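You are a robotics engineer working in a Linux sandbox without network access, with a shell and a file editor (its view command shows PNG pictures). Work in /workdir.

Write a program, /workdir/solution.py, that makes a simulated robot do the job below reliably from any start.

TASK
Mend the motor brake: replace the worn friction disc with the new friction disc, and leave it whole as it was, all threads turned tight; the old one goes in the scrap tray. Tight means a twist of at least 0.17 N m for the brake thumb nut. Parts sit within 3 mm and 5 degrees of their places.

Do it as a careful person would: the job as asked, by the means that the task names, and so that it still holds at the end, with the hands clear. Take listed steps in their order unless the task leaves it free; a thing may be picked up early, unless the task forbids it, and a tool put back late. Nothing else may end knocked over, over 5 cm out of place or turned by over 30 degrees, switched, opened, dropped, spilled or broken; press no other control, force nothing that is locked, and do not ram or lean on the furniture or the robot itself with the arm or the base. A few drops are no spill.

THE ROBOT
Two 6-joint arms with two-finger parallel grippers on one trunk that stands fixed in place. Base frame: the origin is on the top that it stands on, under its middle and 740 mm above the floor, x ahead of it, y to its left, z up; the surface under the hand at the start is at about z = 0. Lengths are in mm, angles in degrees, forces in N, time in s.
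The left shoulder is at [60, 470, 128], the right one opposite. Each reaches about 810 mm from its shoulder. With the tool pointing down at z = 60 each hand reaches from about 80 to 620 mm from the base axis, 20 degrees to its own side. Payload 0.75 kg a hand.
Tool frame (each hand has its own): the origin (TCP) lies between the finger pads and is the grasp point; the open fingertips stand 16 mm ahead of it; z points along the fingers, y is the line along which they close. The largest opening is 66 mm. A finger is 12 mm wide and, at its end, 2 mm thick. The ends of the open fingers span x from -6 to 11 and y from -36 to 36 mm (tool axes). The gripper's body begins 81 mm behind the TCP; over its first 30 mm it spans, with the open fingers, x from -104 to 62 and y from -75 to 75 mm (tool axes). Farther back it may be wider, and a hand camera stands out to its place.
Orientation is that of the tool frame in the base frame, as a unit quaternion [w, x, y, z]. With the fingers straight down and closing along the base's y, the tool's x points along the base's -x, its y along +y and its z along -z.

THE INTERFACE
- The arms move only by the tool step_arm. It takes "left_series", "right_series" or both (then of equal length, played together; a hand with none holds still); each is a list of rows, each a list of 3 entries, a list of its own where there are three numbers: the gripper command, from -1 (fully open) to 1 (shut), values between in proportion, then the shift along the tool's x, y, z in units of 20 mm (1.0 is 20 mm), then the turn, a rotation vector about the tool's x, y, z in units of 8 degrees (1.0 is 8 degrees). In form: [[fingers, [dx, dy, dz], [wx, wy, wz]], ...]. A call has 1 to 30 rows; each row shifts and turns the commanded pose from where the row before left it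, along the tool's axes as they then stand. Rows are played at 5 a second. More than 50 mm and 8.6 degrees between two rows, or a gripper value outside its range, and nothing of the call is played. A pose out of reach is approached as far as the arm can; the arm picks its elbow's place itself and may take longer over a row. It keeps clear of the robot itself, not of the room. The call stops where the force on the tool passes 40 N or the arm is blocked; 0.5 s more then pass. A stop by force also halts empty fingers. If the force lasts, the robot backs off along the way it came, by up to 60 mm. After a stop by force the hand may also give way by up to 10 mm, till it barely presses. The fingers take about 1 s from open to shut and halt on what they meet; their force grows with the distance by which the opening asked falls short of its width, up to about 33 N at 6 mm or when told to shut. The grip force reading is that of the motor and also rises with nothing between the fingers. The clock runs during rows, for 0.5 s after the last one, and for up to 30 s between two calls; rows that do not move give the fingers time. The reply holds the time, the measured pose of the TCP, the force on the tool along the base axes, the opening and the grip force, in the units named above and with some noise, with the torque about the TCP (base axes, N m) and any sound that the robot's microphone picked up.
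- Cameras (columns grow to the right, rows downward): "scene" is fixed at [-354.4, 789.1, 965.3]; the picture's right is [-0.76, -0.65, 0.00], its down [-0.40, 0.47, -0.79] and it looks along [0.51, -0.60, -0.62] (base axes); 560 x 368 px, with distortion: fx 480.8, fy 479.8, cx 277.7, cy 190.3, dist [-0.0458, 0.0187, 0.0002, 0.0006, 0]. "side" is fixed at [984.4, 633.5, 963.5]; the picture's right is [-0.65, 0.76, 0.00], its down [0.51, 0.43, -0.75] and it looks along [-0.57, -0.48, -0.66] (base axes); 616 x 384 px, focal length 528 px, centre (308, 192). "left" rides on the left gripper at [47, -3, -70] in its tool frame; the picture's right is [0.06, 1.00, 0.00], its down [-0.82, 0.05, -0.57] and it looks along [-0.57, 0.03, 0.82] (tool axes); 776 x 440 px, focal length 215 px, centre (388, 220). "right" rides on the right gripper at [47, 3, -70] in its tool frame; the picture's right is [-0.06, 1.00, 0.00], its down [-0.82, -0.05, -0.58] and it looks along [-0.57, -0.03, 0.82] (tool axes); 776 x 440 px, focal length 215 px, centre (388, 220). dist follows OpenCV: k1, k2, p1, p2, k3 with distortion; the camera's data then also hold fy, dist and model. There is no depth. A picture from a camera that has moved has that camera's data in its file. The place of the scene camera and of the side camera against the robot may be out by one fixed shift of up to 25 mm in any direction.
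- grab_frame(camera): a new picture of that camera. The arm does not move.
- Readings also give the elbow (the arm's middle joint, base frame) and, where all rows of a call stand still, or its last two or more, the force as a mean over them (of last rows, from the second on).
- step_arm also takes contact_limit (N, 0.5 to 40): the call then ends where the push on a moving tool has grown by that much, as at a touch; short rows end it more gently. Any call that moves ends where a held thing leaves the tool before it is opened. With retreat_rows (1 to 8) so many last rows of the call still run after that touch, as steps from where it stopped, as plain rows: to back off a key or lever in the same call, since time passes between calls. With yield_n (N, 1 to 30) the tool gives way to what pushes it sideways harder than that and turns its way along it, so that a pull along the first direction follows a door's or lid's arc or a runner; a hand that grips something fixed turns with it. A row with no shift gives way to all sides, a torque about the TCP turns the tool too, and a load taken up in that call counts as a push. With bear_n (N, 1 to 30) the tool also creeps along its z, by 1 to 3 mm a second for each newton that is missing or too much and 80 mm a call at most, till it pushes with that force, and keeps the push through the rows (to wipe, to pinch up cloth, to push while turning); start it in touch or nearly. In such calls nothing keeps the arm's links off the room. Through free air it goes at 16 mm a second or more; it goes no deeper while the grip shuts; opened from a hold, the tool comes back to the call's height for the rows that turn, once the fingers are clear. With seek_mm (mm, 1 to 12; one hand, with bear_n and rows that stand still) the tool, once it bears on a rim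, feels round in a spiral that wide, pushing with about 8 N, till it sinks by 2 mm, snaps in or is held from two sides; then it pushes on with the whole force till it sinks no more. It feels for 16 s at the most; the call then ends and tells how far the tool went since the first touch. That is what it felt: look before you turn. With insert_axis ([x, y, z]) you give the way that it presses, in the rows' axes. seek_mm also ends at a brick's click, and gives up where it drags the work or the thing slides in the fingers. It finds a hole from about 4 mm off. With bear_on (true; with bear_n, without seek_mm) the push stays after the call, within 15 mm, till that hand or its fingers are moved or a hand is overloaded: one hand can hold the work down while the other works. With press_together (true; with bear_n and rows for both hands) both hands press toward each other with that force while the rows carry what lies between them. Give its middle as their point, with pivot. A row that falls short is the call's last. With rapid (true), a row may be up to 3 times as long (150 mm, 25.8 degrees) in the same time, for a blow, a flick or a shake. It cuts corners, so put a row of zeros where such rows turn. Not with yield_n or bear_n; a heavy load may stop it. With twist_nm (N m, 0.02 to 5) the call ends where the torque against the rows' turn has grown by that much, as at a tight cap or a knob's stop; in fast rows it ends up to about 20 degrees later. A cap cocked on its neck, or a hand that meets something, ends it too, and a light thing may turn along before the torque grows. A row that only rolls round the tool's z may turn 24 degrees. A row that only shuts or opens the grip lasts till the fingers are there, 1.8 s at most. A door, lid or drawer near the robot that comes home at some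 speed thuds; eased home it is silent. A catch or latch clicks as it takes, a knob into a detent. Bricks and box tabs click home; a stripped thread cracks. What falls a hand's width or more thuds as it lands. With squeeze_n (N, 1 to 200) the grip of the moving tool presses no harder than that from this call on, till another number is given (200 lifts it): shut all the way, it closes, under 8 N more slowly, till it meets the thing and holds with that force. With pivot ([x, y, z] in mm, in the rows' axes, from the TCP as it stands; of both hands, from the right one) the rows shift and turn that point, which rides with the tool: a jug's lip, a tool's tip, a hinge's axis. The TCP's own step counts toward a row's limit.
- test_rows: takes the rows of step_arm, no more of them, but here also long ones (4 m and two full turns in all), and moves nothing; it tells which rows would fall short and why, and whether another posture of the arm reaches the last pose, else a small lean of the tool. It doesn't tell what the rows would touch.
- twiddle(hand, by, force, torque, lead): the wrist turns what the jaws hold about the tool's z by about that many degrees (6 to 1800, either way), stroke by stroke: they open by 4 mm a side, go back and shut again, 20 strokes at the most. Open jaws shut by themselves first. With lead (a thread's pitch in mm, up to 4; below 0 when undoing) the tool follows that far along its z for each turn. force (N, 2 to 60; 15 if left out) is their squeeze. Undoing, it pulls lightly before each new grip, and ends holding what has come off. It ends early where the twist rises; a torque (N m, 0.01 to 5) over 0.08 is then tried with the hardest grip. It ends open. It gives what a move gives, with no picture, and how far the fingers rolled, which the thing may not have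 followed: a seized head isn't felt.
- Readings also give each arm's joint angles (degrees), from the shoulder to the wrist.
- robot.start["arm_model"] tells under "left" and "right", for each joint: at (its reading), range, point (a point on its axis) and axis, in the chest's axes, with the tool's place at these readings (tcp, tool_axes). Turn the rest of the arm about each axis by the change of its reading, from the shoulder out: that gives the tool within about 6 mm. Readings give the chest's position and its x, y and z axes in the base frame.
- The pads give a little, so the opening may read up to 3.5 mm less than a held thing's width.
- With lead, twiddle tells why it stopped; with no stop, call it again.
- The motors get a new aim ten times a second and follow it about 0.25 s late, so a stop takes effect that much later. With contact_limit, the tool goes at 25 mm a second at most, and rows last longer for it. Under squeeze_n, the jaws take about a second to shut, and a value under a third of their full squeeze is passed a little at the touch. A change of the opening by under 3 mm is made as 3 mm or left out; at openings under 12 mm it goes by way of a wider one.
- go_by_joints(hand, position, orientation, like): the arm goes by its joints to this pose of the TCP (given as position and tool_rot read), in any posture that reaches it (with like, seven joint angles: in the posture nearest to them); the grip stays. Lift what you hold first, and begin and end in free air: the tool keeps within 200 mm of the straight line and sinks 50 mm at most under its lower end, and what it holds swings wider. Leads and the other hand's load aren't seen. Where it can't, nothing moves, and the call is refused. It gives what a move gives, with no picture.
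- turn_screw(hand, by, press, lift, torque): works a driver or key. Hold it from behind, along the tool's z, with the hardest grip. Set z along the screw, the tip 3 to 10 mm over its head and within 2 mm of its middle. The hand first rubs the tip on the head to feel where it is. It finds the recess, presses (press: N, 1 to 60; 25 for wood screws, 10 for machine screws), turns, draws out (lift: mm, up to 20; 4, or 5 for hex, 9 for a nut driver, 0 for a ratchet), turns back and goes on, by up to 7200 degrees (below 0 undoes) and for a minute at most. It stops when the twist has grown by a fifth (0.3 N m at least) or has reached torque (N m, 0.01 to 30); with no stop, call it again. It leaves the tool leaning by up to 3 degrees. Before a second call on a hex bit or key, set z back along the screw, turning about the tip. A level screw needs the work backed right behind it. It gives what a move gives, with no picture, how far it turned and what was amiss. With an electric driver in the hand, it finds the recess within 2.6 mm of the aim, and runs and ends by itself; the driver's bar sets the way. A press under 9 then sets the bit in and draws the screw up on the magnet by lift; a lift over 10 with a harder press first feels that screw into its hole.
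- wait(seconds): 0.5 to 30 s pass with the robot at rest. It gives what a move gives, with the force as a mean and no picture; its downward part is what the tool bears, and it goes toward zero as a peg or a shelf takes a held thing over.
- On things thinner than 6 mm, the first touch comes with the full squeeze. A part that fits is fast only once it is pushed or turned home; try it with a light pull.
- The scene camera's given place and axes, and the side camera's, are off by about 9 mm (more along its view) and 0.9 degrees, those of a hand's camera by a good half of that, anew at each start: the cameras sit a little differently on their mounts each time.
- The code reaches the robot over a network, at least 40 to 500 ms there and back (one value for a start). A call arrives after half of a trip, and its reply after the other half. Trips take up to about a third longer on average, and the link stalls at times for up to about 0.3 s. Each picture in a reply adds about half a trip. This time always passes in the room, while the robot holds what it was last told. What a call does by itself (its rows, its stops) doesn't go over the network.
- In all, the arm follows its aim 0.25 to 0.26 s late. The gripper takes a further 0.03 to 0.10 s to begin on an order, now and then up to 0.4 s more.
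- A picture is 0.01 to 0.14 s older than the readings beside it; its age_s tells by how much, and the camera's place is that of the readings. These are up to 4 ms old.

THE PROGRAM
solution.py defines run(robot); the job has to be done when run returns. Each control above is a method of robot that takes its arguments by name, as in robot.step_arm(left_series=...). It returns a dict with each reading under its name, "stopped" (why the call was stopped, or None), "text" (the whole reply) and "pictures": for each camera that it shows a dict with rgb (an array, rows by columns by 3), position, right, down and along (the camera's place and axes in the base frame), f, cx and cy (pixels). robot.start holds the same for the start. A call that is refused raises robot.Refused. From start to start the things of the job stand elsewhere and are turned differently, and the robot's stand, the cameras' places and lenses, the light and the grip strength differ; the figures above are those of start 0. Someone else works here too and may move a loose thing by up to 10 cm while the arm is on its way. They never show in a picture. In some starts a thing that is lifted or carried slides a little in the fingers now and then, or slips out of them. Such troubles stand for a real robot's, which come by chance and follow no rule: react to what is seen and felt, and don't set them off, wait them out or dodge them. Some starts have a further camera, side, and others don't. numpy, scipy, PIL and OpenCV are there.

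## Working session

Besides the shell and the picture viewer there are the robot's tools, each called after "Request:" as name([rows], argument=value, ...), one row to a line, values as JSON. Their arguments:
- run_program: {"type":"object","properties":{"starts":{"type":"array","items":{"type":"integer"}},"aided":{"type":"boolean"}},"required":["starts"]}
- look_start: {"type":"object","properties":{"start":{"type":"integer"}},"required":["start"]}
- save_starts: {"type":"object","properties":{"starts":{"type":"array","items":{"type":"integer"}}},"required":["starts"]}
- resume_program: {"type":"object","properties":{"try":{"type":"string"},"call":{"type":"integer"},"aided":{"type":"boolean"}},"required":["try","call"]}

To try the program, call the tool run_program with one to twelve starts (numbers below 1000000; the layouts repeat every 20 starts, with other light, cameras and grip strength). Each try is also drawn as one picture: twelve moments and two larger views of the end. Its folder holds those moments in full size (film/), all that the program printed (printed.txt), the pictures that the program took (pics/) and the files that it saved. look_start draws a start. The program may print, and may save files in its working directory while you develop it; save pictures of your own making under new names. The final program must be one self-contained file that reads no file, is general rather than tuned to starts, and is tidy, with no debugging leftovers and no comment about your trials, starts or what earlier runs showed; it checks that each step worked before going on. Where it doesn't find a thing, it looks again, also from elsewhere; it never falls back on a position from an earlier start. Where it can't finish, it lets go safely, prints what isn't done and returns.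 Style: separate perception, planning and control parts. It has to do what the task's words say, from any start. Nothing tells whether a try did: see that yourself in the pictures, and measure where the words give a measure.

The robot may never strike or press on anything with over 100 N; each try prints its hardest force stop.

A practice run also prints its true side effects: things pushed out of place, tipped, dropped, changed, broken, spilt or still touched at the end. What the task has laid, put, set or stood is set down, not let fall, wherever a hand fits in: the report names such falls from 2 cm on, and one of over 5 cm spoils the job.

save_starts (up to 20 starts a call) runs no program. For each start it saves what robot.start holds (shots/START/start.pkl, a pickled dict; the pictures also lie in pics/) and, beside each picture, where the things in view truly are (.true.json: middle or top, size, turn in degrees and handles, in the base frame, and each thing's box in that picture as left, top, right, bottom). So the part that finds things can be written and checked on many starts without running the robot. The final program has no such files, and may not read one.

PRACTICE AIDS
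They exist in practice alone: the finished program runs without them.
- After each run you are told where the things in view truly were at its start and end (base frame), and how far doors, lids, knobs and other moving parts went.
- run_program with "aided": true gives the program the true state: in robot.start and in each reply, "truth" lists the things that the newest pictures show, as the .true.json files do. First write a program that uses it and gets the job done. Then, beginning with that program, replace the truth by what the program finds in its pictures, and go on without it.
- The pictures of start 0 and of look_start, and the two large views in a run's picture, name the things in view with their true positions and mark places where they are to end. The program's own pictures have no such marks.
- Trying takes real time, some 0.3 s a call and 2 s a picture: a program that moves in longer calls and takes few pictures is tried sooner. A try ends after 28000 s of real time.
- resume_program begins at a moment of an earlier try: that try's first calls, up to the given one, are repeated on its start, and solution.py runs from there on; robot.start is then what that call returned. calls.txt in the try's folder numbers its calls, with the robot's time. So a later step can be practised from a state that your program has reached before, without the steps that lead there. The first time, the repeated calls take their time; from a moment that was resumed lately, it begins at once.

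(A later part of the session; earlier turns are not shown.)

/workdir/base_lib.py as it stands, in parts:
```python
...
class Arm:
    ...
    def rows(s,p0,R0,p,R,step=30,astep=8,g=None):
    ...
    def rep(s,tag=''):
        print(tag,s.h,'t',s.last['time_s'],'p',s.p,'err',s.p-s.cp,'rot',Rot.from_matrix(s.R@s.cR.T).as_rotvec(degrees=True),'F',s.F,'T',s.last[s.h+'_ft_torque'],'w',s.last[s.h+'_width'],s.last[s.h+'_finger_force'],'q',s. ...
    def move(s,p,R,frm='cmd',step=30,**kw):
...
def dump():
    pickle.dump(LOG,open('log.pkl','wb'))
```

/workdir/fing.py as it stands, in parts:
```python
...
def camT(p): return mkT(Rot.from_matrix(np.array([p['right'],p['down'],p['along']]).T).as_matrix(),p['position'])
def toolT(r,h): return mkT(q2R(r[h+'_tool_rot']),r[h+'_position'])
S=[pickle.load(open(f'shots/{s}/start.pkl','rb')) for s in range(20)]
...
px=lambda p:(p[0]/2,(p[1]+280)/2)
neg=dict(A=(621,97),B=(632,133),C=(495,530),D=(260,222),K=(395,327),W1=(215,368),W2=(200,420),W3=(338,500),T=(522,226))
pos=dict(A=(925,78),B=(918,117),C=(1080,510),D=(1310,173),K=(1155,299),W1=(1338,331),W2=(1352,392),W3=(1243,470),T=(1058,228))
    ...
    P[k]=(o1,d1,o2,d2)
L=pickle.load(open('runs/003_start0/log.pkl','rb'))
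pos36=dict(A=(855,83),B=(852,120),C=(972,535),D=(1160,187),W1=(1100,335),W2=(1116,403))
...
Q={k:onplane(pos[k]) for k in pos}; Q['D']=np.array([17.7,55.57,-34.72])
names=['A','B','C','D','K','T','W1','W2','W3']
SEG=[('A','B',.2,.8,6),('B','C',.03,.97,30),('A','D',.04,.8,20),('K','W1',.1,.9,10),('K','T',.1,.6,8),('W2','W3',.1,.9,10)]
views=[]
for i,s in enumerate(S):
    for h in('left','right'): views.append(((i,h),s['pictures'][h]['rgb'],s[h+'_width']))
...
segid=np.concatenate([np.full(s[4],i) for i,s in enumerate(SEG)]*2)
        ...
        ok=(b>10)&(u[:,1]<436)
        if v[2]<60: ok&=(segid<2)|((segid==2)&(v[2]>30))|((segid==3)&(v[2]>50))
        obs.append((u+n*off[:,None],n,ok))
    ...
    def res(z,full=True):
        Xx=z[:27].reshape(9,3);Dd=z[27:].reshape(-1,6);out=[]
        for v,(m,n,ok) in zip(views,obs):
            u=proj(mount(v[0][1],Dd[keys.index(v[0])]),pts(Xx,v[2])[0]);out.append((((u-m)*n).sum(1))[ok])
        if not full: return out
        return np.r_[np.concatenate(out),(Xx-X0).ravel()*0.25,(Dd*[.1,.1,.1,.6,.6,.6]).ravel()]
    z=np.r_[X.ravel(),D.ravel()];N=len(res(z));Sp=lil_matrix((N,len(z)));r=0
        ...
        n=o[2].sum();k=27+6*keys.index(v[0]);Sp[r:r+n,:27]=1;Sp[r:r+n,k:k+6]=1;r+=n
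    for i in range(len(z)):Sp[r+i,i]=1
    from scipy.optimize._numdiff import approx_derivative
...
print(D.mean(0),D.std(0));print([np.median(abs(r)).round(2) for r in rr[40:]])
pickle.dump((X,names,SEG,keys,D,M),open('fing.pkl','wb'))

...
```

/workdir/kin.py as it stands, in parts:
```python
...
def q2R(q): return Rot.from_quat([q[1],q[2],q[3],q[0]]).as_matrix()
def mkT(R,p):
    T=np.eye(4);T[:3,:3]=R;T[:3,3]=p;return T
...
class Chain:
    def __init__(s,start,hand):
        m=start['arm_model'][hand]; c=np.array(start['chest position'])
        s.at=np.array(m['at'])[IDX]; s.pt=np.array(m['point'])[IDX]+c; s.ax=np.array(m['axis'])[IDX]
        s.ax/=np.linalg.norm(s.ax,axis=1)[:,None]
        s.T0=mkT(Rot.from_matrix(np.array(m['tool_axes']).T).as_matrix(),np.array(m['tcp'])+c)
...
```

View /workdir/v/a.png

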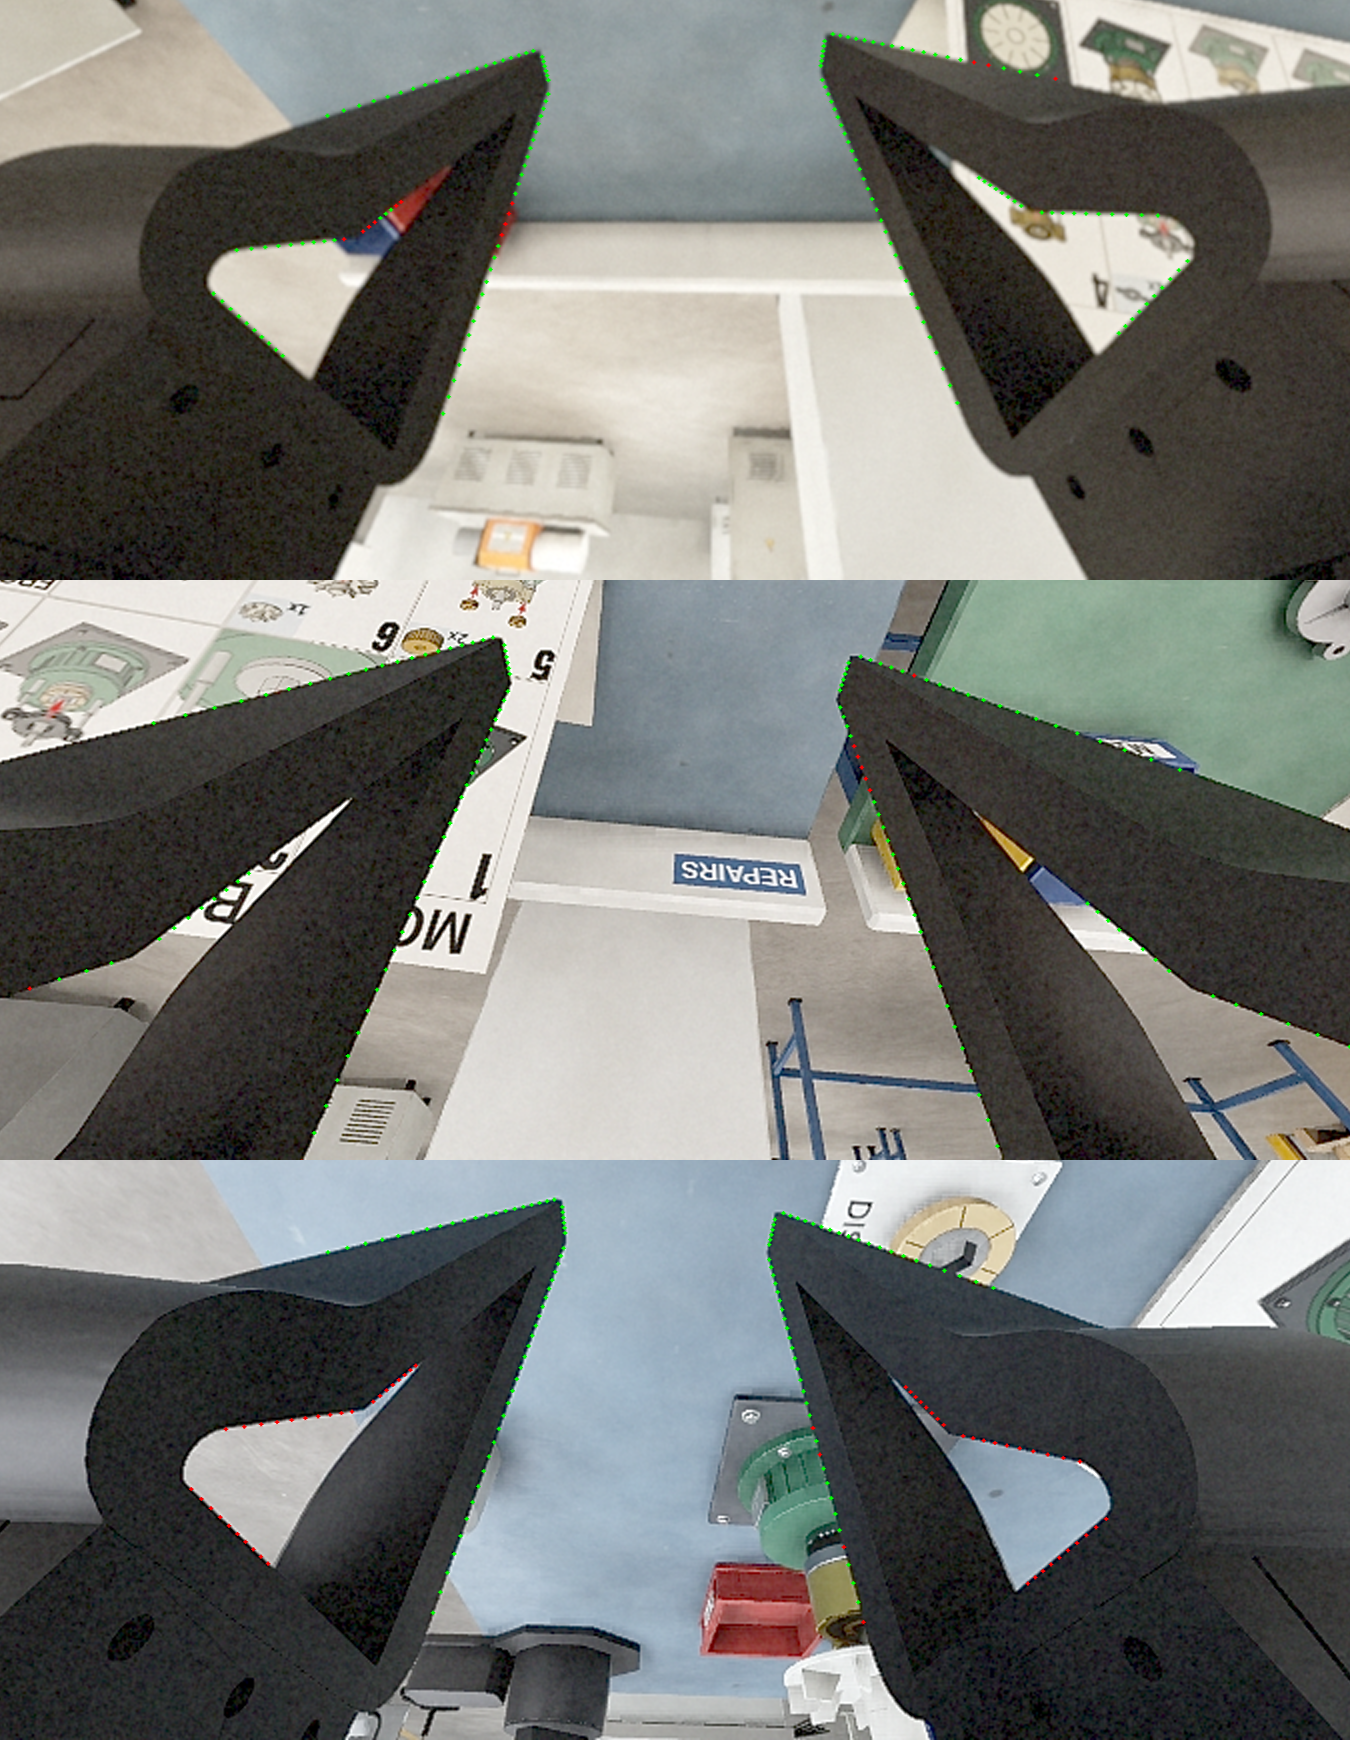

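```bash
cd /workdir; python3 - <<'E'
s=open('fing.py').read()
s=s.replace("names=['A','B','C','D','K','T','W1','W2','W3']\n","")
s=s.replace("views=[]\n","""Q=dict(A=[8,33,16.3],B=[-1.7,32.9,16.3],C=[-25.3,39.4,-50],D=[17.9,57.6,-33.9],K=[9.45,39.8,-42.6],T=[6.8,38.5,-29.2],W1=[18.8,41.1,-52.6],W2=[17.6,41,-55.1],W3=[4.8,40.9,-55.2])
Q2={};S2=[]
for i,(a,b,t0,t1,n) in enumerate(SEG):
    A=np.array(Q[a],float);B=np.array(Q[b],float);Q2[f'{i}a']=A+t0*(B-A);Q2[f'{i}b']=A+t1*(B-A);S2.append((f'{i}a',f'{i}b',0,1,n))
Q=Q2;SEG=S2;names=list(Q)
DIR=np.repeat([(Q[b]-Q[a])/np.linalg.norm(Q[b]-Q[a]) for a,b,*_ in SEG],2,0)
views=[]
""")
s=s.replace("(Xx-X0).ravel()*0.25,","(Xx-X0).ravel()*0.03,((Xx-X0)*DIR).sum(1)*3,")
s=s.replace("27","36").replace("reshape(9,3)","reshape(12,3)").replace("1336","1327").replace("(395,336)","(395,327)")
s=s.replace("for i in range(len(z)):Sp[r+i,i]=1","Sp[r:r+48,:36]=1\n    for i in range(36,len(z)):Sp[r+12+i,i]=1")
s=s.replace("if v[2]<60: ok&=(segid<2)|((segid==2)&(v[2]>30))|((segid==3)&(v[2]>50))","if v[2]<60: ok&=(segid<2)|((segid==2)&(v[2]>40))|((segid!=4)&(v[2]>44))")
open('fing.py','w').write(s)
E
python3 fing.py | tail -n +9 | grep -v "^([1-9]" 
```

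```text
[array([ 15., 105.], dtype=float32), array([  9., 168.], dtype=float32), array([ 15., 133.], dtype=float32), array([ 11., 216.], dtype=float32), array([12., 15.], dtype=float32), array([  9., 229.], dtype=float32)]
22 med 0.3626674968863493 n 6826
14 med 0.24845429374431327 n 7601
8 med 0.16980340396194293 n 7581
4 med 0.15847342337231418 n 7507
3 med 0.14481167533714834 n 7526
2 med 0.14431928333939906 n 7512
2 med 0.14271788813780467 n 7513
0a [ 6.06 32.98 16.73]
0b [ 0.24 32.85 16.4 ]
1a [-2.32 33.12 14.28]
1b [-24.53  39.28 -48.02]
2a [ 8.33 35.94 15.24]
2b [ 16.15  53.19 -23.56]
3a [ 10.83  39.85 -43.19]
3b [ 18.33  40.96 -51.18]
4a [  9.46  39.72 -41.2 ]
4b [  8.21  38.99 -34.5 ]
5a [ 16.31  40.85 -54.58]
5b [  6.08  40.76 -54.63]
(0, 'left') [-2.71  1.54 -0.48 -0.09  0.1  -0.2 ] 167 0.2
(0, 'right') [ 0.71  1.72 -0.42  0.29  0.7   0.38] 163 0.11
[-0.05 -0.49 -0.05  0.07 -0.01 -0.03] [3.97 2.42 5.95 0.58 0.35 0.31]
[np.float64(0.22), np.float64(0.15), np.float64(0.23), np.float64(0.15), np.float64(0.09), np.float64(0.06), np.float64(0.12), np.float64(0.15), np.float64(0.16), np.float64(0.15)]
```

```bash
cd /workdir; cat >> fing.py <<'E'
for j in (0,1,5,12,14,40,41,42,44,46,48):
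    r=np.full(len(segid),np.nan);r[obs[j][2]]=rr[j];h=len(r)//2
    print(views[j][0],views[j][2],np.array([np.nanmean(r[:h][segid[:h]==k]) for k in range(6)]),np.array([np.nanmean(r[h:][segid[h:]==k]) for k in range(6)]))
R=np.full((len(views),len(segid)),np.nan)
for j in range(len(views)):R[j,obs[j][2]]=rr[j]
m=np.nanmedian(R[:40],0);print(m[:h]);print(m[h:])
E
python3 fing.py 2>/dev/null| tail -n 19
```

```text
[-0.05 -0.49 -0.05  0.07 -0.01 -0.03] [3.97 2.42 5.95 0.58 0.35 0.31]
[np.float64(0.22), np.float64(0.15), np.float64(0.23), np.float64(0.15), np.float64(0.09), np.float64(0.06), np.float64(0.12), np.float64(0.15), np.float64(0.16), np.float64(0.15)]
(0, 'left') 66.0 [-0.18  0.03 -0.17 -0.3  -0.23  0.09] [-0.12 -0.42 -0.15  0.31  0.2   0.32]
(0, 'right') 66.0 [ 0.   -0.1  -0.06  0.33  0.12  0.21] [-0.18  0.03 -0.07 -0.11 -0.86 -0.08]
(2, 'right') 65.9 [ 0.22 -0.01 -0.41  0.15  0.19  0.13] [ 0.32  0.2   0.15 -0.17 -0.52 -0.15]
(6, 'left') 66.0 [ 0.02  1.27  0.03 -3.74 -0.14  0.06] [-1.42  1.45  0.19   nan  0.32 -0.98]
(7, 'left') 66.0 [ 0.12  0.26  0.17 -0.05 -0.66 -0.13] [ 0.12 -0.05 -0.25  0.16  0.06  0.09]
(0, 'left') 66.0 [-0.22 -0.16 -0.12 -0.09 -0.36 -0.09] [-0.16 -0.4  -0.09  0.37  0.27  0.24]
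(0, 'left') 55.9 [-0.08  0.03 -0.17 -0.54   nan -0.15] [ 0.01 -0.33 -0.12  0.21   nan  0.29]
(0, 'left') 46.1 [-0.23 -0.2   0.04 -0.45   nan -0.87] [-0.22 -0.36 -0.05  0.14   nan -0.16]
(0, 'left') 26.0 [-0.12  0.11   nan   nan   nan   nan] [ 0.09 -0.02   nan   nan   nan   nan]
(0, 'right') 55.9 [ 0.09  0.11 -0.06  0.12   nan  0.15] [ 0.1   0.12  0.05 -0.14   nan -0.05]
(0, 'right') 36.0 [0.03 0.13  nan  nan  nan  nan] [0.04 0.31  nan  nan  nan  nan]
[ 0.03  0.04  0.04 -0.01  0.03 -0.01  0.03  0.06  0.01 -0.01 -0.    0.01  0.    0.06  0.08  0.05  0.09  0.07  0.09  0.03  0.02  0.03 -0.02  0.01 -0.04 -0.    0.03  0.01  0.02  0.   -0.03 -0.05 -0.04
 -0.06 -0.07 -0.18  0.05  0.03  0.01  0.01 -0.03 -0.03  0.02 -0.01  0.01  0.    0.03  0.    0.03  0.02 -0.01  0.06  0.   -0.02 -0.04  0.    0.02  0.03  0.01  0.05  0.05  0.02 -0.01  0.08  0.09 -0.03
 -0.01 -0.02 -0.04 -0.08 -0.02 -0.04 -0.05  0.02 -0.05 -0.02 -0.    0.04  0.02  0.07  0.01  0.02  0.    0.  ]
[ 0.04  0.02  0.03  0.02  0.01  0.01  0.    0.02  0.    0.    0.02 -0.    0.03 -0.    0.02  0.03  0.02 -0.01 -0.02 -0.03 -0.08 -0.04 -0.1  -0.07 -0.01  0.08  0.06  0.    0.08  0.07  0.11  0.1   0.09
  0.01  0.   -0.01  0.05 -0.04 -0.01 -0.03 -0.01  0.01 -0.01  0.01 -0.01 -0.    0.01 -0.01 -0.    0.    0.01 -0.02 -0.02 -0.   -0.01 -0.02 -0.07 -0.01 -0.03 -0.03 -0.03  0.01 -0.02 -0.04 -0.02 -0.24
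 -0.02  0.01 -0.04  0.   -0.03 -0.03 -0.03  0.04 -0.03 -0.04 -0.04 -0.01 -0.04  0.02 -0.02 -0.03  0.01  0.03]
```

```bash
cd /workdir; cat > vis.py <<'E'
from kin import *
import cv2,pickle
from scipy.ndimage import map_coordinates
def camT(p): return mkT(Rot.from_matrix(np.array([p['right'],p['down'],p['along']]).T).as_matrix(),p['position'])
def toolT(r,h): return mkT(q2R(r[h+'_tool_rot']),r[h+'_position'])
inv=np.linalg.inv
def app(T,P): return P@T[:3,:3].T+T[:3,3]
def tw(d): return mkT(Rot.from_rotvec(d[3:],degrees=True).as_matrix(),d[:3])
def lg(T): return np.r_[T[:3,3],Rot.from_matrix(T[:3,:3]).as_rotvec(degrees=True)]
F,CX,CY=214.7,387.5,219.5
def proj(c): return np.c_[c[:,0]/c[:,2]*F+CX,c[:,1]/c[:,2]*F+CY]
class Cyl:
    def __init__(s,r,z0,z1,x=0,y=0,n=40,use='tbs',solid=True): s.r,s.z0,s.z1,s.c,s.n,s.use,s.solid=r,z0,z1,np.array([x,y],float),n,use,solid
    def edges(s,eye):
        a=np.arange(s.n)*2*np.pi/s.n;e=np.c_[np.cos(a),np.sin(a)];P=[np.zeros((0,3))];T=[np.zeros((0,3))]
        for k,z in(('t',s.z1),('b',s.z0)):
            if k in s.use:P.append(np.c_[s.c+s.r*e,np.full(s.n,z)]);T.append(np.c_[-e[:,1],e[:,0],0*a])
        if 's' in s.use:
            d=eye[:2]-s.c;b=np.arctan2(d[1],d[0]);g=np.arccos(min(1,s.r/np.hypot(*d)));m=8
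            for q in(b-g,b+g):
                P.append(np.c_[np.tile(s.c+s.r*np.array([np.cos(q),np.sin(q)]),(m,1)),s.z0+(s.z1-s.z0)*(np.arange(m)+.5)/m]);T.append(np.tile([0,0,1.],(m,1)))
        return np.vstack(P),np.vstack(T)
    def hit(s,o,d,sh=0.15):
        q=o[:2]-s.c;a=(d[:,:2]**2).sum(1)+1e-12;b=d[:,:2]@q;D=b*b-a*(q@q-(s.r-sh)**2);rt=np.sqrt(np.maximum(D,0))
        dz=np.where(abs(d[:,2])<1e-9,1e-9,d[:,2]);u=(s.z0-o[2])/dz;v=(s.z1-sh-o[2])/dz
        lo=np.maximum((-b-rt)/a,np.minimum(u,v));hi=np.minimum((-b+rt)/a,np.maximum(u,v))
        return np.where((D>0)&(lo<hi)&(hi>0),lo,np.inf)
class Prism:
    def __init__(s,c,z0,z1,n=12,use='tb',solid=True): s.c,s.z0,s.z1,s.n,s.use,s.solid=np.array(c,float),z0,z1,n,use,solid
    def edges(s,eye):
        P=[np.zeros((0,3))];T=[np.zeros((0,3))];t=(np.arange(s.n)+1)/(s.n+1)
        for a,b in zip(s.c,np.roll(s.c,-1,0)):
            for k,z in(('t',s.z1),('b',s.z0)):
                if k in s.use:P.append(np.c_[a+t[:,None]*(b-a),np.full(s.n,z)]);T.append(np.tile(np.r_[(b-a)/np.linalg.norm(b-a),0],(s.n,1)))
        return np.vstack(P),np.vstack(T)
    def hit(s,o,d,sh=0.15):
        e=np.roll(s.c,-1,0)-s.c;n=np.c_[e[:,1],-e[:,0]];n/=np.linalg.norm(n,axis=1)[:,None]
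        N=np.vstack([np.c_[n,0*n[:,0]],[[0,0,1],[0,0,-1]]]);h=np.r_[(n*s.c).sum(1)-sh,s.z1-sh,-s.z0]
        den=d@N.T;den=np.where(abs(den)<1e-9,1e-9,den);t=(h-N@o)/den
        lo=np.where(den<0,t,-np.inf).max(1);hi=np.where(den>0,t,np.inf).min(1)
        return np.where((lo<hi)&(hi>0),lo,np.inf)
def box(x0,x1,y0,y1,z0,z1,**k): return Prism([(x0,y0),(x1,y0),(x1,y1),(x0,y1)],z0,z1,**k)
def ngon(r,n,a0=0,x=0,y=0): a=np.radians(a0)+np.arange(n)*2*np.pi/n;return np.c_[x+r*np.cos(a),y+r*np.sin(a)]
def edges(body,eye):
    E=[s.edges(eye) for s in body];return np.vstack([e[0] for e in E]),np.vstack([e[1] for e in E]),np.concatenate([np.full(len(e[0]),i) for i,e in enumerate(E)])
def visible(body,eye,P):
    ok=np.ones(len(P),bool)
    for s in body:
        if s.solid: ok&=s.hit(eye,P-eye)>0.998
    return ok
def finger_mask(mount,w):
    m=np.zeros((440,776),np.uint8)
    hulls=[[(8,33,16.5),(-1.7,32.9,16.5),(8,35.5,16.5),(-1.7,35.5,16.5),(-28,40,-58),(10,38,-43),(17,57,-34),(19,62,-45),(-28,60,-58)],
           [(10,38,-38),(17,57,-34),(24,38,-46),(24,76,-46),(26,38,-56),(26,76,-56),(-40,38,-66),(-40,76,-66),(22,38,-66),(22,76,-66)]]
    for sg in(1,-1):
        for h in hulls:
            c=app(inv(mount),(np.array(h,float)+[0,(w-66)/2,0])*[1,sg,1]);c[:,2]=np.maximum(c[:,2],1)
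            cv2.fillConvexPoly(m,cv2.convexHull(proj(c).astype(np.int32)),1)
    return m
def prep(rgb): return cv2.GaussianBlur(rgb.astype(np.float32),(0,0),0.6)
def samp(im,u): return cv2.remap(im,u[...,0].astype(np.float32),u[...,1].astype(np.float32),cv2.INTER_CUBIC,borderMode=cv2.BORDER_REPLICATE)
def strength(im,u,n,R,st=0.25):
    s=np.arange(-R-1,R+1.01,st);t=np.c_[-n[:,1],n[:,0]]
    p=sum(samp(im,u[:,None]+s[None,:,None]*n[:,None]+k*t[:,None]) for k in(-1,0,1))/3
    return s[2:-2],np.linalg.norm(p[:,4:]-p[:,:-4],axis=2)
def nearest(im,u,n,R,sig):
    s,g=strength(im,u,n,R)
    pk=np.zeros_like(g,bool);pk[:,1:-1]=(g[:,1:-1]>=g[:,:-2])&(g[:,1:-1]>g[:,2:])
    sc=pk*g/(g+25)*np.exp(-.5*(s/sig)**2);k=np.clip(sc.argmax(1),1,len(s)-2);i=np.arange(len(k))
    a,b,c=g[i,k-1],g[i,k],g[i,k+1]
    return s[k]+0.25*np.clip(0.5*(a-c)/np.minimum(a-2*b+c,-1e-6),-1,1),np.where(sc.max(1)>0,b,0)
def outline(body,T,mask,occ=()):
    eye=inv(T)[:3,3];P,Tn,ids=edges(body,eye);c=app(T,P);u=proj(c);t=proj(app(T,P+.01*Tn))-u;t/=np.linalg.norm(t,axis=1)[:,None]+1e-12
    ok=visible(body,eye,P)&(c[:,2]>5)&(u[:,0]>3)&(u[:,0]<772)&(u[:,1]>3)&(u[:,1]<436)
    for b,Tb in occ: ok&=visible(b,inv(Tb)[:3,3],app(inv(Tb),c))
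    ui=np.clip(np.round(u).astype(int),0,[775,439]);ok&=mask[ui[:,1],ui[:,0]]==0
    return P,u,np.c_[-t[:,1],t[:,0]],ok,ids
def shift(im,u,n,R):
    gx=cv2.Sobel(im,-1,1,0)/8;gy=cv2.Sobel(im,-1,0,1)/8
    d=np.stack(np.meshgrid(np.arange(-R,R+1),np.arange(-R,R+1)),-1).reshape(-1,2)
    q=np.clip(np.round(u).astype(int)[None]+d[:,None],0,[775,439])
    g=np.linalg.norm(gx[q[...,1],q[...,0]]*n[None,:,0,None]+gy[q[...,1],q[...,0]]*n[None,:,1,None],axis=2)
    sc=cv2.GaussianBlur((g/(g+15)).mean(1).reshape(2*R+1,-1),(0,0),1.2).ravel()
    return d[sc.argmax()]
def fit(im,body,T,mask,sig=(8,8,8,3,3,3),Rs=(6,5,4,3,3,2,2,2),occ=(),T0=None):
    T0=T if T0 is None else T0
    for R in Rs:
        P,u,n,ok,ids=outline(body,T,mask,occ);P,u,n=P[ok],u[ok],n[ok];off,g=nearest(im,u,n,R,R*.6);m=u+n*off[:,None]
        for _ in range(3):
            f=lambda d:((proj(app(T@tw(d),P))-m)*n).sum(1);r=f(np.zeros(6));J=np.array([(f(np.eye(6)[k]*1e-3)-r)*1e3 for k in range(6)]).T
            w=g*g/(g*g+150)/(1+(r/(R*.25))**2)/0.7**2;W=np.diag(1/np.array(sig)**2.)
            T=T@tw(-np.linalg.solve(J.T@(J*w[:,None])+W,J.T@(w*r)+W@lg(inv(T0)@T)))
    return T,np.mean((abs(r)<.7)&(g>8))
def overlay(rgb,items,k=3,crop=None):
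    im=cv2.resize((255*(rgb[:,:,::-1]/255.)**.7).astype(np.uint8),None,fx=k,fy=k,interpolation=cv2.INTER_CUBIC)
    for u,col in items:
        for p in u:cv2.circle(im,tuple(np.round(((p+.5)*k-.5)*16).astype(int)),20,col,-1,cv2.LINE_AA,4)
    if crop is not None:
        x,y,w,h=crop;x=int(np.clip(x,0,776-w));y=int(np.clip(y,0,440-h));im=im[y*k:(y+h)*k,x*k:(x+w)*k]
    return im[::-1,::-1].copy()
E
cat > ba1.py <<'E'
from vis import *
X,names,SEG,keys,D,M=pickle.load(open('fing.pkl','rb'))
def mount(h,d): return mkT(Rot.from_rotvec(d[3:],degrees=True).as_matrix()@M[h][:3,:3],M[h][:3,3]+d[:3])
MT={h:mount(h,D[keys.index((0,h))]) for h in M}
L=pickle.load(open('runs/003_start0/log.pkl','rb'))
l=L[24];Tc=camT(l[3])@inv(M['left'])@MT['left']
un=lambda X,Y:(775-(285+X/4-.4),439-(70+Y/4-.4))
obj=lambda a,b,t,zt:np.array([(a,a,t),(-a,a,t),(-a,-a,t),(b,b,t+2),(-b,b,t+2),(0,0,154),(0,41,116),(0,52,123.5),(0,41,zt),(0,41,102)])
uv=np.array([un(*p) for p in[(25,930),(800,985),(668,535),(92,880),(737,925),(460,52),(440,378),(445,348),(427,664),(434,452)]])
from scipy.optimize import least_squares
T0=inv(Tc)@mkT(np.eye(3),[295,0,0])
r=least_squares(lambda z:np.r_[(proj(app(T0@tw(z[:6]),obj(*z[6:])))-uv).ravel(),z[:3]*.1,z[3:6]*.3,(z[8]-5)*1],np.r_[np.zeros(6),75,60,5,52.])
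print(r.x,r.fun)
T=T0@tw(r.x[:6]);Ti=inv(T)
def bp(p,z):
    u=un(*p);d=Ti[:3,:3]@[(u[0]-CX)/F,(u[1]-CY)/F,1];o=Ti[:3,3];return o+d*(z-o[2])/d[2]
for p,z in(((430,712),r.x[9]),((664,600),r.x[9]),((203,580),r.x[9]),((430,890),5),((430,873),11),((680,710),11),((237,766),13),((602,788),13),((118,603),45),((168,513),45),((537,55),154),((380,48),154)):print(p,bp(p,z))
E
python3 ba1.py
```

```text
[ 1.06  4.43 -7.1   1.34 -0.05  0.13 79.85 68.92  5.52 51.75] [-0.07  0.04 -0.06 -0.1   0.31  0.3  -0.31 -0.38  0.22 -0.37 -0.21 -0.2  -0.33  1.76  0.89 -1.64  0.37  0.02 -0.78  0.79  0.11  0.44 -0.71  0.4  -0.02  0.04  0.52]
(430, 712) [-1.5  54.38 51.75]
(664, 600) [-53.2   15.15  51.75]
(203, 580) [52.08 17.9  51.75]
(430, 890) [-3.88 63.75  5.  ]
(430, 873) [-3.61 63.4  11.  ]
(680, 710) [-66.99   9.78  11.  ]
(237, 766) [43.47 39.43 13.  ]
(602, 788) [-43.05  38.82  13.  ]
(118, 603) [72.39 19.92 45.  ]
(168, 513) [ 71.27 -17.88  45.  ]
(537, 55) [-12.8  -1.2 154. ]
(380, 48) [ 13.73  -1.64 154.  ]
```

```bash
cd /workdir; cat > ba2.py <<'E'
from vis import *
X,names,SEG,keys,D,M=pickle.load(open('fing.pkl','rb'))
def mount(h,d): return mkT(Rot.from_rotvec(d[3:],degrees=True).as_matrix()@M[h][:3,:3],M[h][:3,3]+d[:3])
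MT={h:mount(h,D[keys.index((0,h))]) for h in M}
L=pickle.load(open('runs/003_start0/log.pkl','rb'))[14:]
par=dict(a=80,t=6,b=69,wr=7,fr=66,fz=12,tr=55.5,tz=52,bx=72,by=20,bz=45,hr=13,fanz=125,fanr=52,mr=29,er=9,ar=29,aer=10,sr=5,nr=12,nz=106,dr=26,fb=41.5,fwr=4.5)
def model(p):
    g=type('P',(),p)
    B=[box(-g.a,g.a,-g.a,g.a,0,g.t,n=24),Cyl(g.fr,g.t,g.fz,n=70,use='tb'),Cyl(52,g.fz,44,use=''),Cyl(g.tr,g.tz-9,g.tz,n=70,use='t'),box(50,g.bx,-g.by,g.by,20,g.bz,n=6,use='t'),box(-58,-50,-20,20,18,40,use='')]
    for i in(1,-1):
        for j in(1,-1):B+=[Cyl(g.wr,g.t,g.t+1,i*g.b,j*g.b,n=12,use='t'),Cyl(5,g.t,g.t+5,i*g.b,j*g.b,use='')]
    B+=[Cyl(g.hr,125,154,n=20,use='ts'),Cyl(g.fanr,122,g.fanz,n=70,use='tb'),Cyl(g.mr,76,102,use='tbs'),Cyl(g.ar,67,75,use='bs'),Cyl(g.dr,g.tz,67,use='bs')]
    for i in(1,-1):B+=[Cyl(g.er,76,102,0,41*i,n=14,use='bs'),Cyl(g.aer,67,75,0,41*i,n=14,use='b'),Cyl(g.sr,g.tz,67,0,41*i,n=10,use='bs'),Cyl(g.nr,g.nz,116,0,41*i,n=16),box(-7,7,*sorted((20*i,41*i)),67,102,use='')]
    for k in range(10):
        c=np.array([(34,-1),(52,-1),(52,1),(34,1)]);a=np.radians(90+36*k);c=c@np.array([[np.cos(a),np.sin(a)],[-np.sin(a),np.cos(a)]]);B.append(Prism(c,125,137,use=''))
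    return B
WB=mkT(np.eye(3),[295,0,0]);ims=[prep(l[3]['rgb']) for l in L];mk={h:cv2.dilate(finger_mask(MT[h],66),np.ones((7,7))) for h in M}
Ts=[];B=model(par)
for l,im in zip(L,ims):
    h=l[1];T=inv(camT(l[3])@inv(M[h])@MT[h])@WB
    P,u,n,ok,ids=outline(B,T,mk[h]);d=shift(im,u[ok],n[ok],30)
    T=tw(np.r_[0,0,0,-d[1]/F*57.3,d[0]/F*57.3,0])@T
    T,q=fit(im,B,T,mk[h],Rs=(10,10,8,8,6,6,5,4,3,3,2,2));Ts.append(T)
ks=[k for k in par if k not in('fb','fwr')]
for R in(4,3,3,2,2,2,1.5,1.5):
    B=model(par);Bs=[model({**par,k:par[k]+1e-3}) for k in ks];H=np.eye(len(ks))*.3;gv=np.zeros(len(ks));st=[];rs=[]
    for l,im,T in zip(L,ims,Ts):
        P,u,n,ok,ids=outline(B,T,mk[l[1]]);P,u,n=P[ok],u[ok],n[ok];off,g=nearest(im,u,n,R,R*.6);r=-off;eye=inv(T)[:3,3]
        f=lambda P,T:((proj(app(T,P))-u)*n).sum(1)*1e3
        Jp=np.array([f(edges(b,eye)[0][ok],T) for b in Bs]).T;Jc=np.array([f(P,T@tw(np.eye(6)[k]*1e-3)) for k in range(6)]).T
        w=g*g/(g*g+150)/(1+(r/(R*.25))**2);A=inv(Jc.T@(Jc*w[:,None])+1e-3*np.eye(6));C=Jc.T@(Jp*w[:,None]);b=Jc.T@(w*r)
        H+=Jp.T@(Jp*w[:,None])-C.T@A@C;gv+=Jp.T@(w*r)-C.T@A@b;st.append((A,C,b));rs.append(r)
    dp=-np.linalg.solve(H,gv)
    for k,v in zip(ks,dp):par[k]+=v
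    Ts=[T@tw(-A@(b+C@dp)) for T,(A,C,b) in zip(Ts,st)]
    print(R,np.median(abs(np.concatenate(rs))))
print({k:round(float(v),2) for k,v in par.items()})
out=[];B=model(par)
for i,(l,T) in enumerate(zip(L,Ts)):
    h=l[1];tool=WB@inv(T)@inv(MT[h]);rd=camT(l[3])@inv(M[h])
    print(i,l[0],h,'read',rd[:3,3],'true-read',tool[:3,3]-rd[:3,3],Rot.from_matrix(tool[:3,:3]@rd[:3,:3].T).as_rotvec(degrees=True),np.median(abs(rs[i])).round(2))
    if i in(2,8,10,14,22,23):
        P,u,n,ok,ids=outline(B,T,mk[h]);c=u[ok].mean(0);out.append(overlay(l[3]['rgb'],[(u[ok],(0,0,255))],crop=(c[0]-90,c[1]-115,180,230)))
cv2.imwrite('v/a.png',np.vstack([np.hstack(out[:3]),np.hstack(out[3:])]))
pickle.dump((Ts,par),open('ba2.pkl','wb'))
E
time python3 ba2.py
```

```text
4 0.4175363890826702
3 0.34960659593343735
3 0.32594359666109085
2 0.30390387400984764
2 0.29124466329813004
2 0.28052809461951256
1.5 0.2712567616254091
1.5 0.2618650933727622
{'a': 80.83, 't': 5.84, 'b': 68.85, 'wr': 5.85, 'fr': 66.37, 'fz': 13.87, 'tr': 55.37, 'tz': 50.61, 'bx': 72.72, 'by': 20.18, 'bz': 42.89, 'hr': 12.99, 'fanz': 125.06, 'fanr': 52.24, 'mr': 29.23, 'er': 8.82, 'ar': 29.19, 'aer': 9.73, 'sr': 4.61, 'nr': 11.92, 'nz': 105.34, 'dr': 24.62, 'fb': 41.5, 'fwr': 4.5}
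0 brake left read [292.44 121.16 191.98] true-read [-3.08 -2.31  2.35] [-1.75  0.63 -0.78] 0.23
1 brake left read [295.07  61.82 186.67] true-read [-2.52 -4.22  2.45] [-1.07  0.86 -1.09] 0.25
2 rep left read [296.99  29.3  173.08] true-read [-2.79 -3.39  2.1 ] [-1.49  0.85 -0.98] 0.21
3 rep left read [293.58  31.1  187.22] true-read [-2.86 -3.37  1.99] [-1.46  0.86 -1.07] 0.22
4 rep left read [295.5   32.77 186.74] true-read [-2.64 -3.62  2.43] [-1.31  0.88 -1.32] 0.29
5 rep left read [294.97  28.52 172.41] true-read [-2.97 -3.2   2.09] [-1.46  0.84 -0.96] 0.22
6 rep left read [295.17  28.76 174.32] true-read [-2.9  -3.43  1.84] [-1.46  0.9  -1.02] 0.23
7 brake left read [319.27  31.04 187.63] true-read [-2.64 -3.29  2.25] [-1.54  0.35 -1.06] 0.22
8 brake left read [271.44  29.7  173.98] true-read [-3.44 -3.79  2.11] [-1.51  1.29 -0.92] 0.18
9 brake left read [256.96   9.06 187.14] true-read [-3.36 -3.93  2.22] [-1.76  1.5  -0.98] 0.17
10 brake left read [294.75 109.14 114.03] true-read [-0.93 -1.67  3.3 ] [-1.48  0.09 -0.1 ] 0.27
11 brake left read [224.89  72.36 121.31] true-read [-5.11 -2.2   1.19] [-1.37  0.96 -0.42] 0.25
12 brake right read [ 293.48 -121.72  193.04] true-read [-2.14  4.85  7.02] [ 1.62  0.82 -3.05] 0.32
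13 brake right read [293.76 -61.86 187.83] true-read [-1.47  4.23  6.6 ] [ 1.78  1.09 -2.16] 0.35
14 rep right read [295.73 -28.02 172.23] true-read [-2.31  3.31  6.1 ] [ 2.27  0.97 -2.94] 0.27
15 rep right read [292.8  -30.   188.21] true-read [-2.09  3.6   6.28] [ 2.02  1.18 -2.29] 0.33
16 rep right read [294.4  -27.44 172.32] true-read [-2.38  3.24  5.98] [ 2.25  0.98 -2.97] 0.25
17 rep right read [294.43 -30.89 188.22] true-read [-2.44  3.22  6.23] [ 2.15  1.16 -2.56] 0.3
18 rep right read [295.17 -29.41 187.86] true-read [-2.08  3.59  6.27] [ 2.03  1.18 -2.24] 0.29
19 brake right read [319.41 -30.35 188.96] true-read [-2.48  3.02  6.17] [ 2.34  0.63 -2.92] 0.27
20 brake right read [271.   -28.73 173.31] true-read [-2.97  3.93  6.48] [ 2.31  1.43 -3.11] 0.23
21 brake right read [256.34  -7.7  188.86] true-read [-3.01  3.67  6.81] [ 2.65  1.69 -3.01] 0.2
22 brake right read [ 294.83 -109.37  113.5 ] true-read [-1.27  2.15  6.63] [ 2.26  0.98 -3.74] 0.37
23 brake right read [224.46 -71.77 120.24] true-read [-5.01  3.27  6.09] [ 2.95  1.94 -3.29] 0.32
real	0m17.856s
user	0m17.356s
sys	0m0.667s
```

View /workdir/v/a.png

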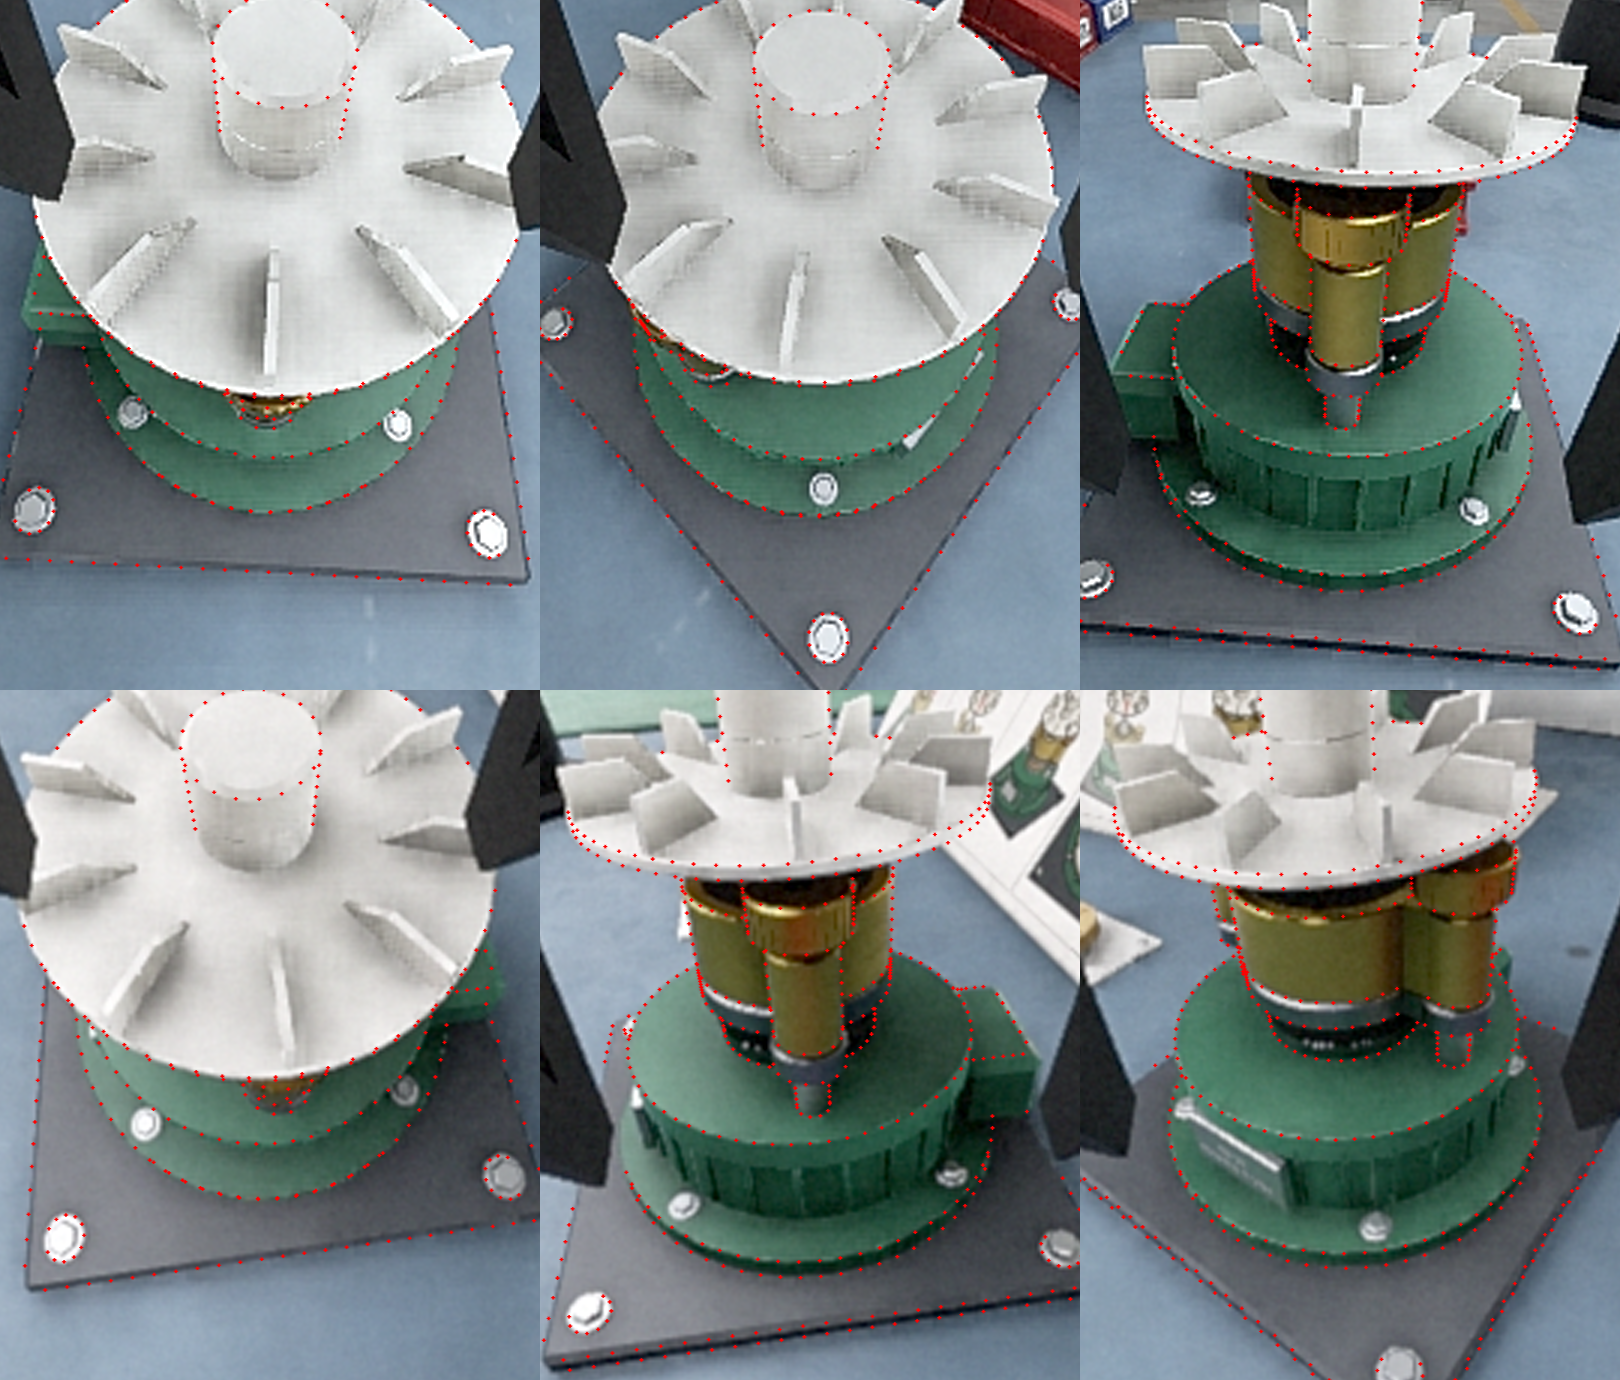

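```bash
cd /workdir; cat > /tmp/an.py <<'E'
import sys;sys.path.insert(0,'/workdir')
from vis import *
X,names,SEG,keys,D,M=pickle.load(open('fing.pkl','rb'))
def mount(h,d): return mkT(Rot.from_rotvec(d[3:],degrees=True).as_matrix()@M[h][:3,:3],M[h][:3,3]+d[:3])
MT={h:mount(h,D[keys.index((0,h))]) for h in M}
L=pickle.load(open('runs/003_start0/log.pkl','rb'))[14:]
Ts,par=pickle.load(open('ba2.pkl','rb'));WB=mkT(np.eye(3),[295,0,0])
st=pickle.load(open('shots/0/start.pkl','rb'))
from scipy.optimize import least_squares
for h in M:
    C=Chain(st,h);rows=[]
    print(h,'nominal',np.mean([lg(inv(M[h])@inv(toolT(l[2],h))@camT(l[3])) for l in L if l[1]==h],0),np.std([lg(inv(M[h])@inv(toolT(l[2],h))@camT(l[3])) for l in L if l[1]==h],0))
    for l,T in zip(L,Ts):
        if l[1]==h: rows.append((C.ik(camT(l[3])@inv(M[h]),np.array(l[2][h+'_joint angles'])[IDX]),WB@inv(T)@inv(MT[h])))
    for mode in(0,1):
        def res(z):
            return np.r_[np.concatenate([lg(inv(T)@C.fk(q+z[:6])[0]@tw(z[6:]*mode))*[3,3,3,8,8,4] for q,T in rows]),z[:6]/2,z[6:9],z[9:]*3]
        r=least_squares(res,np.zeros(12));e=r.fun[:-12].reshape(-1,6)/[3,3,3,8,8,4];print(h,r.x,'rms',e.std(0))
    print(e)
E
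python3 /tmp/an.py
```

```text
left nominal [-0.16  0.04 -0.2  -0.   -0.02 -0.13] [0.2  0.16 0.12 0.06 0.04 0.05]
left [-0.11 -0.44  0.34  1.5  -0.84 -1.04  0.    0.    0.    0.    0.    0.  ] rms [0.69 0.6  0.37 0.18 0.18 0.1 ]
left [-0.17 -0.45  0.69  1.61 -1.48 -1.08  0.78 -0.49 -1.81  0.04  0.42  0.03] rms [0.43 0.4  0.34 0.05 0.16 0.1 ]
[[-0.9   0.15  0.74  0.02  0.25  0.04]
 [ 0.95 -0.44  0.38 -0.08 -0.38 -0.14]
 [-0.05 -0.03 -0.13  0.02  0.04  0.04]
 [ 0.01 -0.04 -0.27 -0.02  0.03 -0.02]
 [ 0.26 -0.24  0.17 -0.06 -0.13 -0.27]
 [-0.22  0.13 -0.13  0.03  0.02  0.06]
 [ 0.01  0.05 -0.38 -0.03  0.02  0.01]
 [ 0.33  0.61 -0.1   0.1  -0.07  0.06]
 [ 0.08 -0.01 -0.01 -0.04 -0.06  0.05]
 [ 0.16 -0.4  -0.1  -0.05 -0.11  0.1 ]
 [-0.27 -0.6   0.48  0.02  0.08 -0.04]
 [-0.46  0.87 -0.41  0.07  0.26  0.09]]
right nominal [ 0.4   0.42 -0.06  0.05  0.04  0.01] [0.2  0.2  0.1  0.06 0.04 0.04]
right [-0.34 -0.77  0.08  1.98 -0.81  2.52  0.    0.    0.    0.    0.    0.  ] rms [0.85 0.77 0.59 0.25 0.25 0.32]
right [-0.32 -0.77  0.5   1.91 -1.53  2.46  0.86  0.44 -2.32 -0.22  0.38  0.07] rms [0.55 0.7  0.55 0.11 0.25 0.32]
[[ 1.31  0.34  1.47 -0.07 -0.55 -0.08]
 [ 0.74  1.02  0.42  0.06 -0.35  0.66]
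 [-0.43  0.03 -0.4  -0.06  0.22 -0.2 ]
 [ 0.06  0.36 -0.26  0.07 -0.08  0.4 ]
 [-0.5  -0.01 -0.52 -0.06  0.2  -0.23]
 [-0.34  0.02 -0.31  0.06  0.05  0.12]
 [ 0.03  0.33 -0.29  0.08 -0.07  0.43]
 [ 0.16 -1.15 -0.53 -0.23  0.16 -0.31]
 [-0.06  0.18  0.14  0.11 -0.02 -0.3 ]
 [ 0.08  0.88  0.21  0.14 -0.17 -0.36]
 [-0.78 -0.7  -0.19 -0.18  0.23 -0.04]
 [-0.4  -1.34  0.53  0.1   0.32 -0.14]]
```

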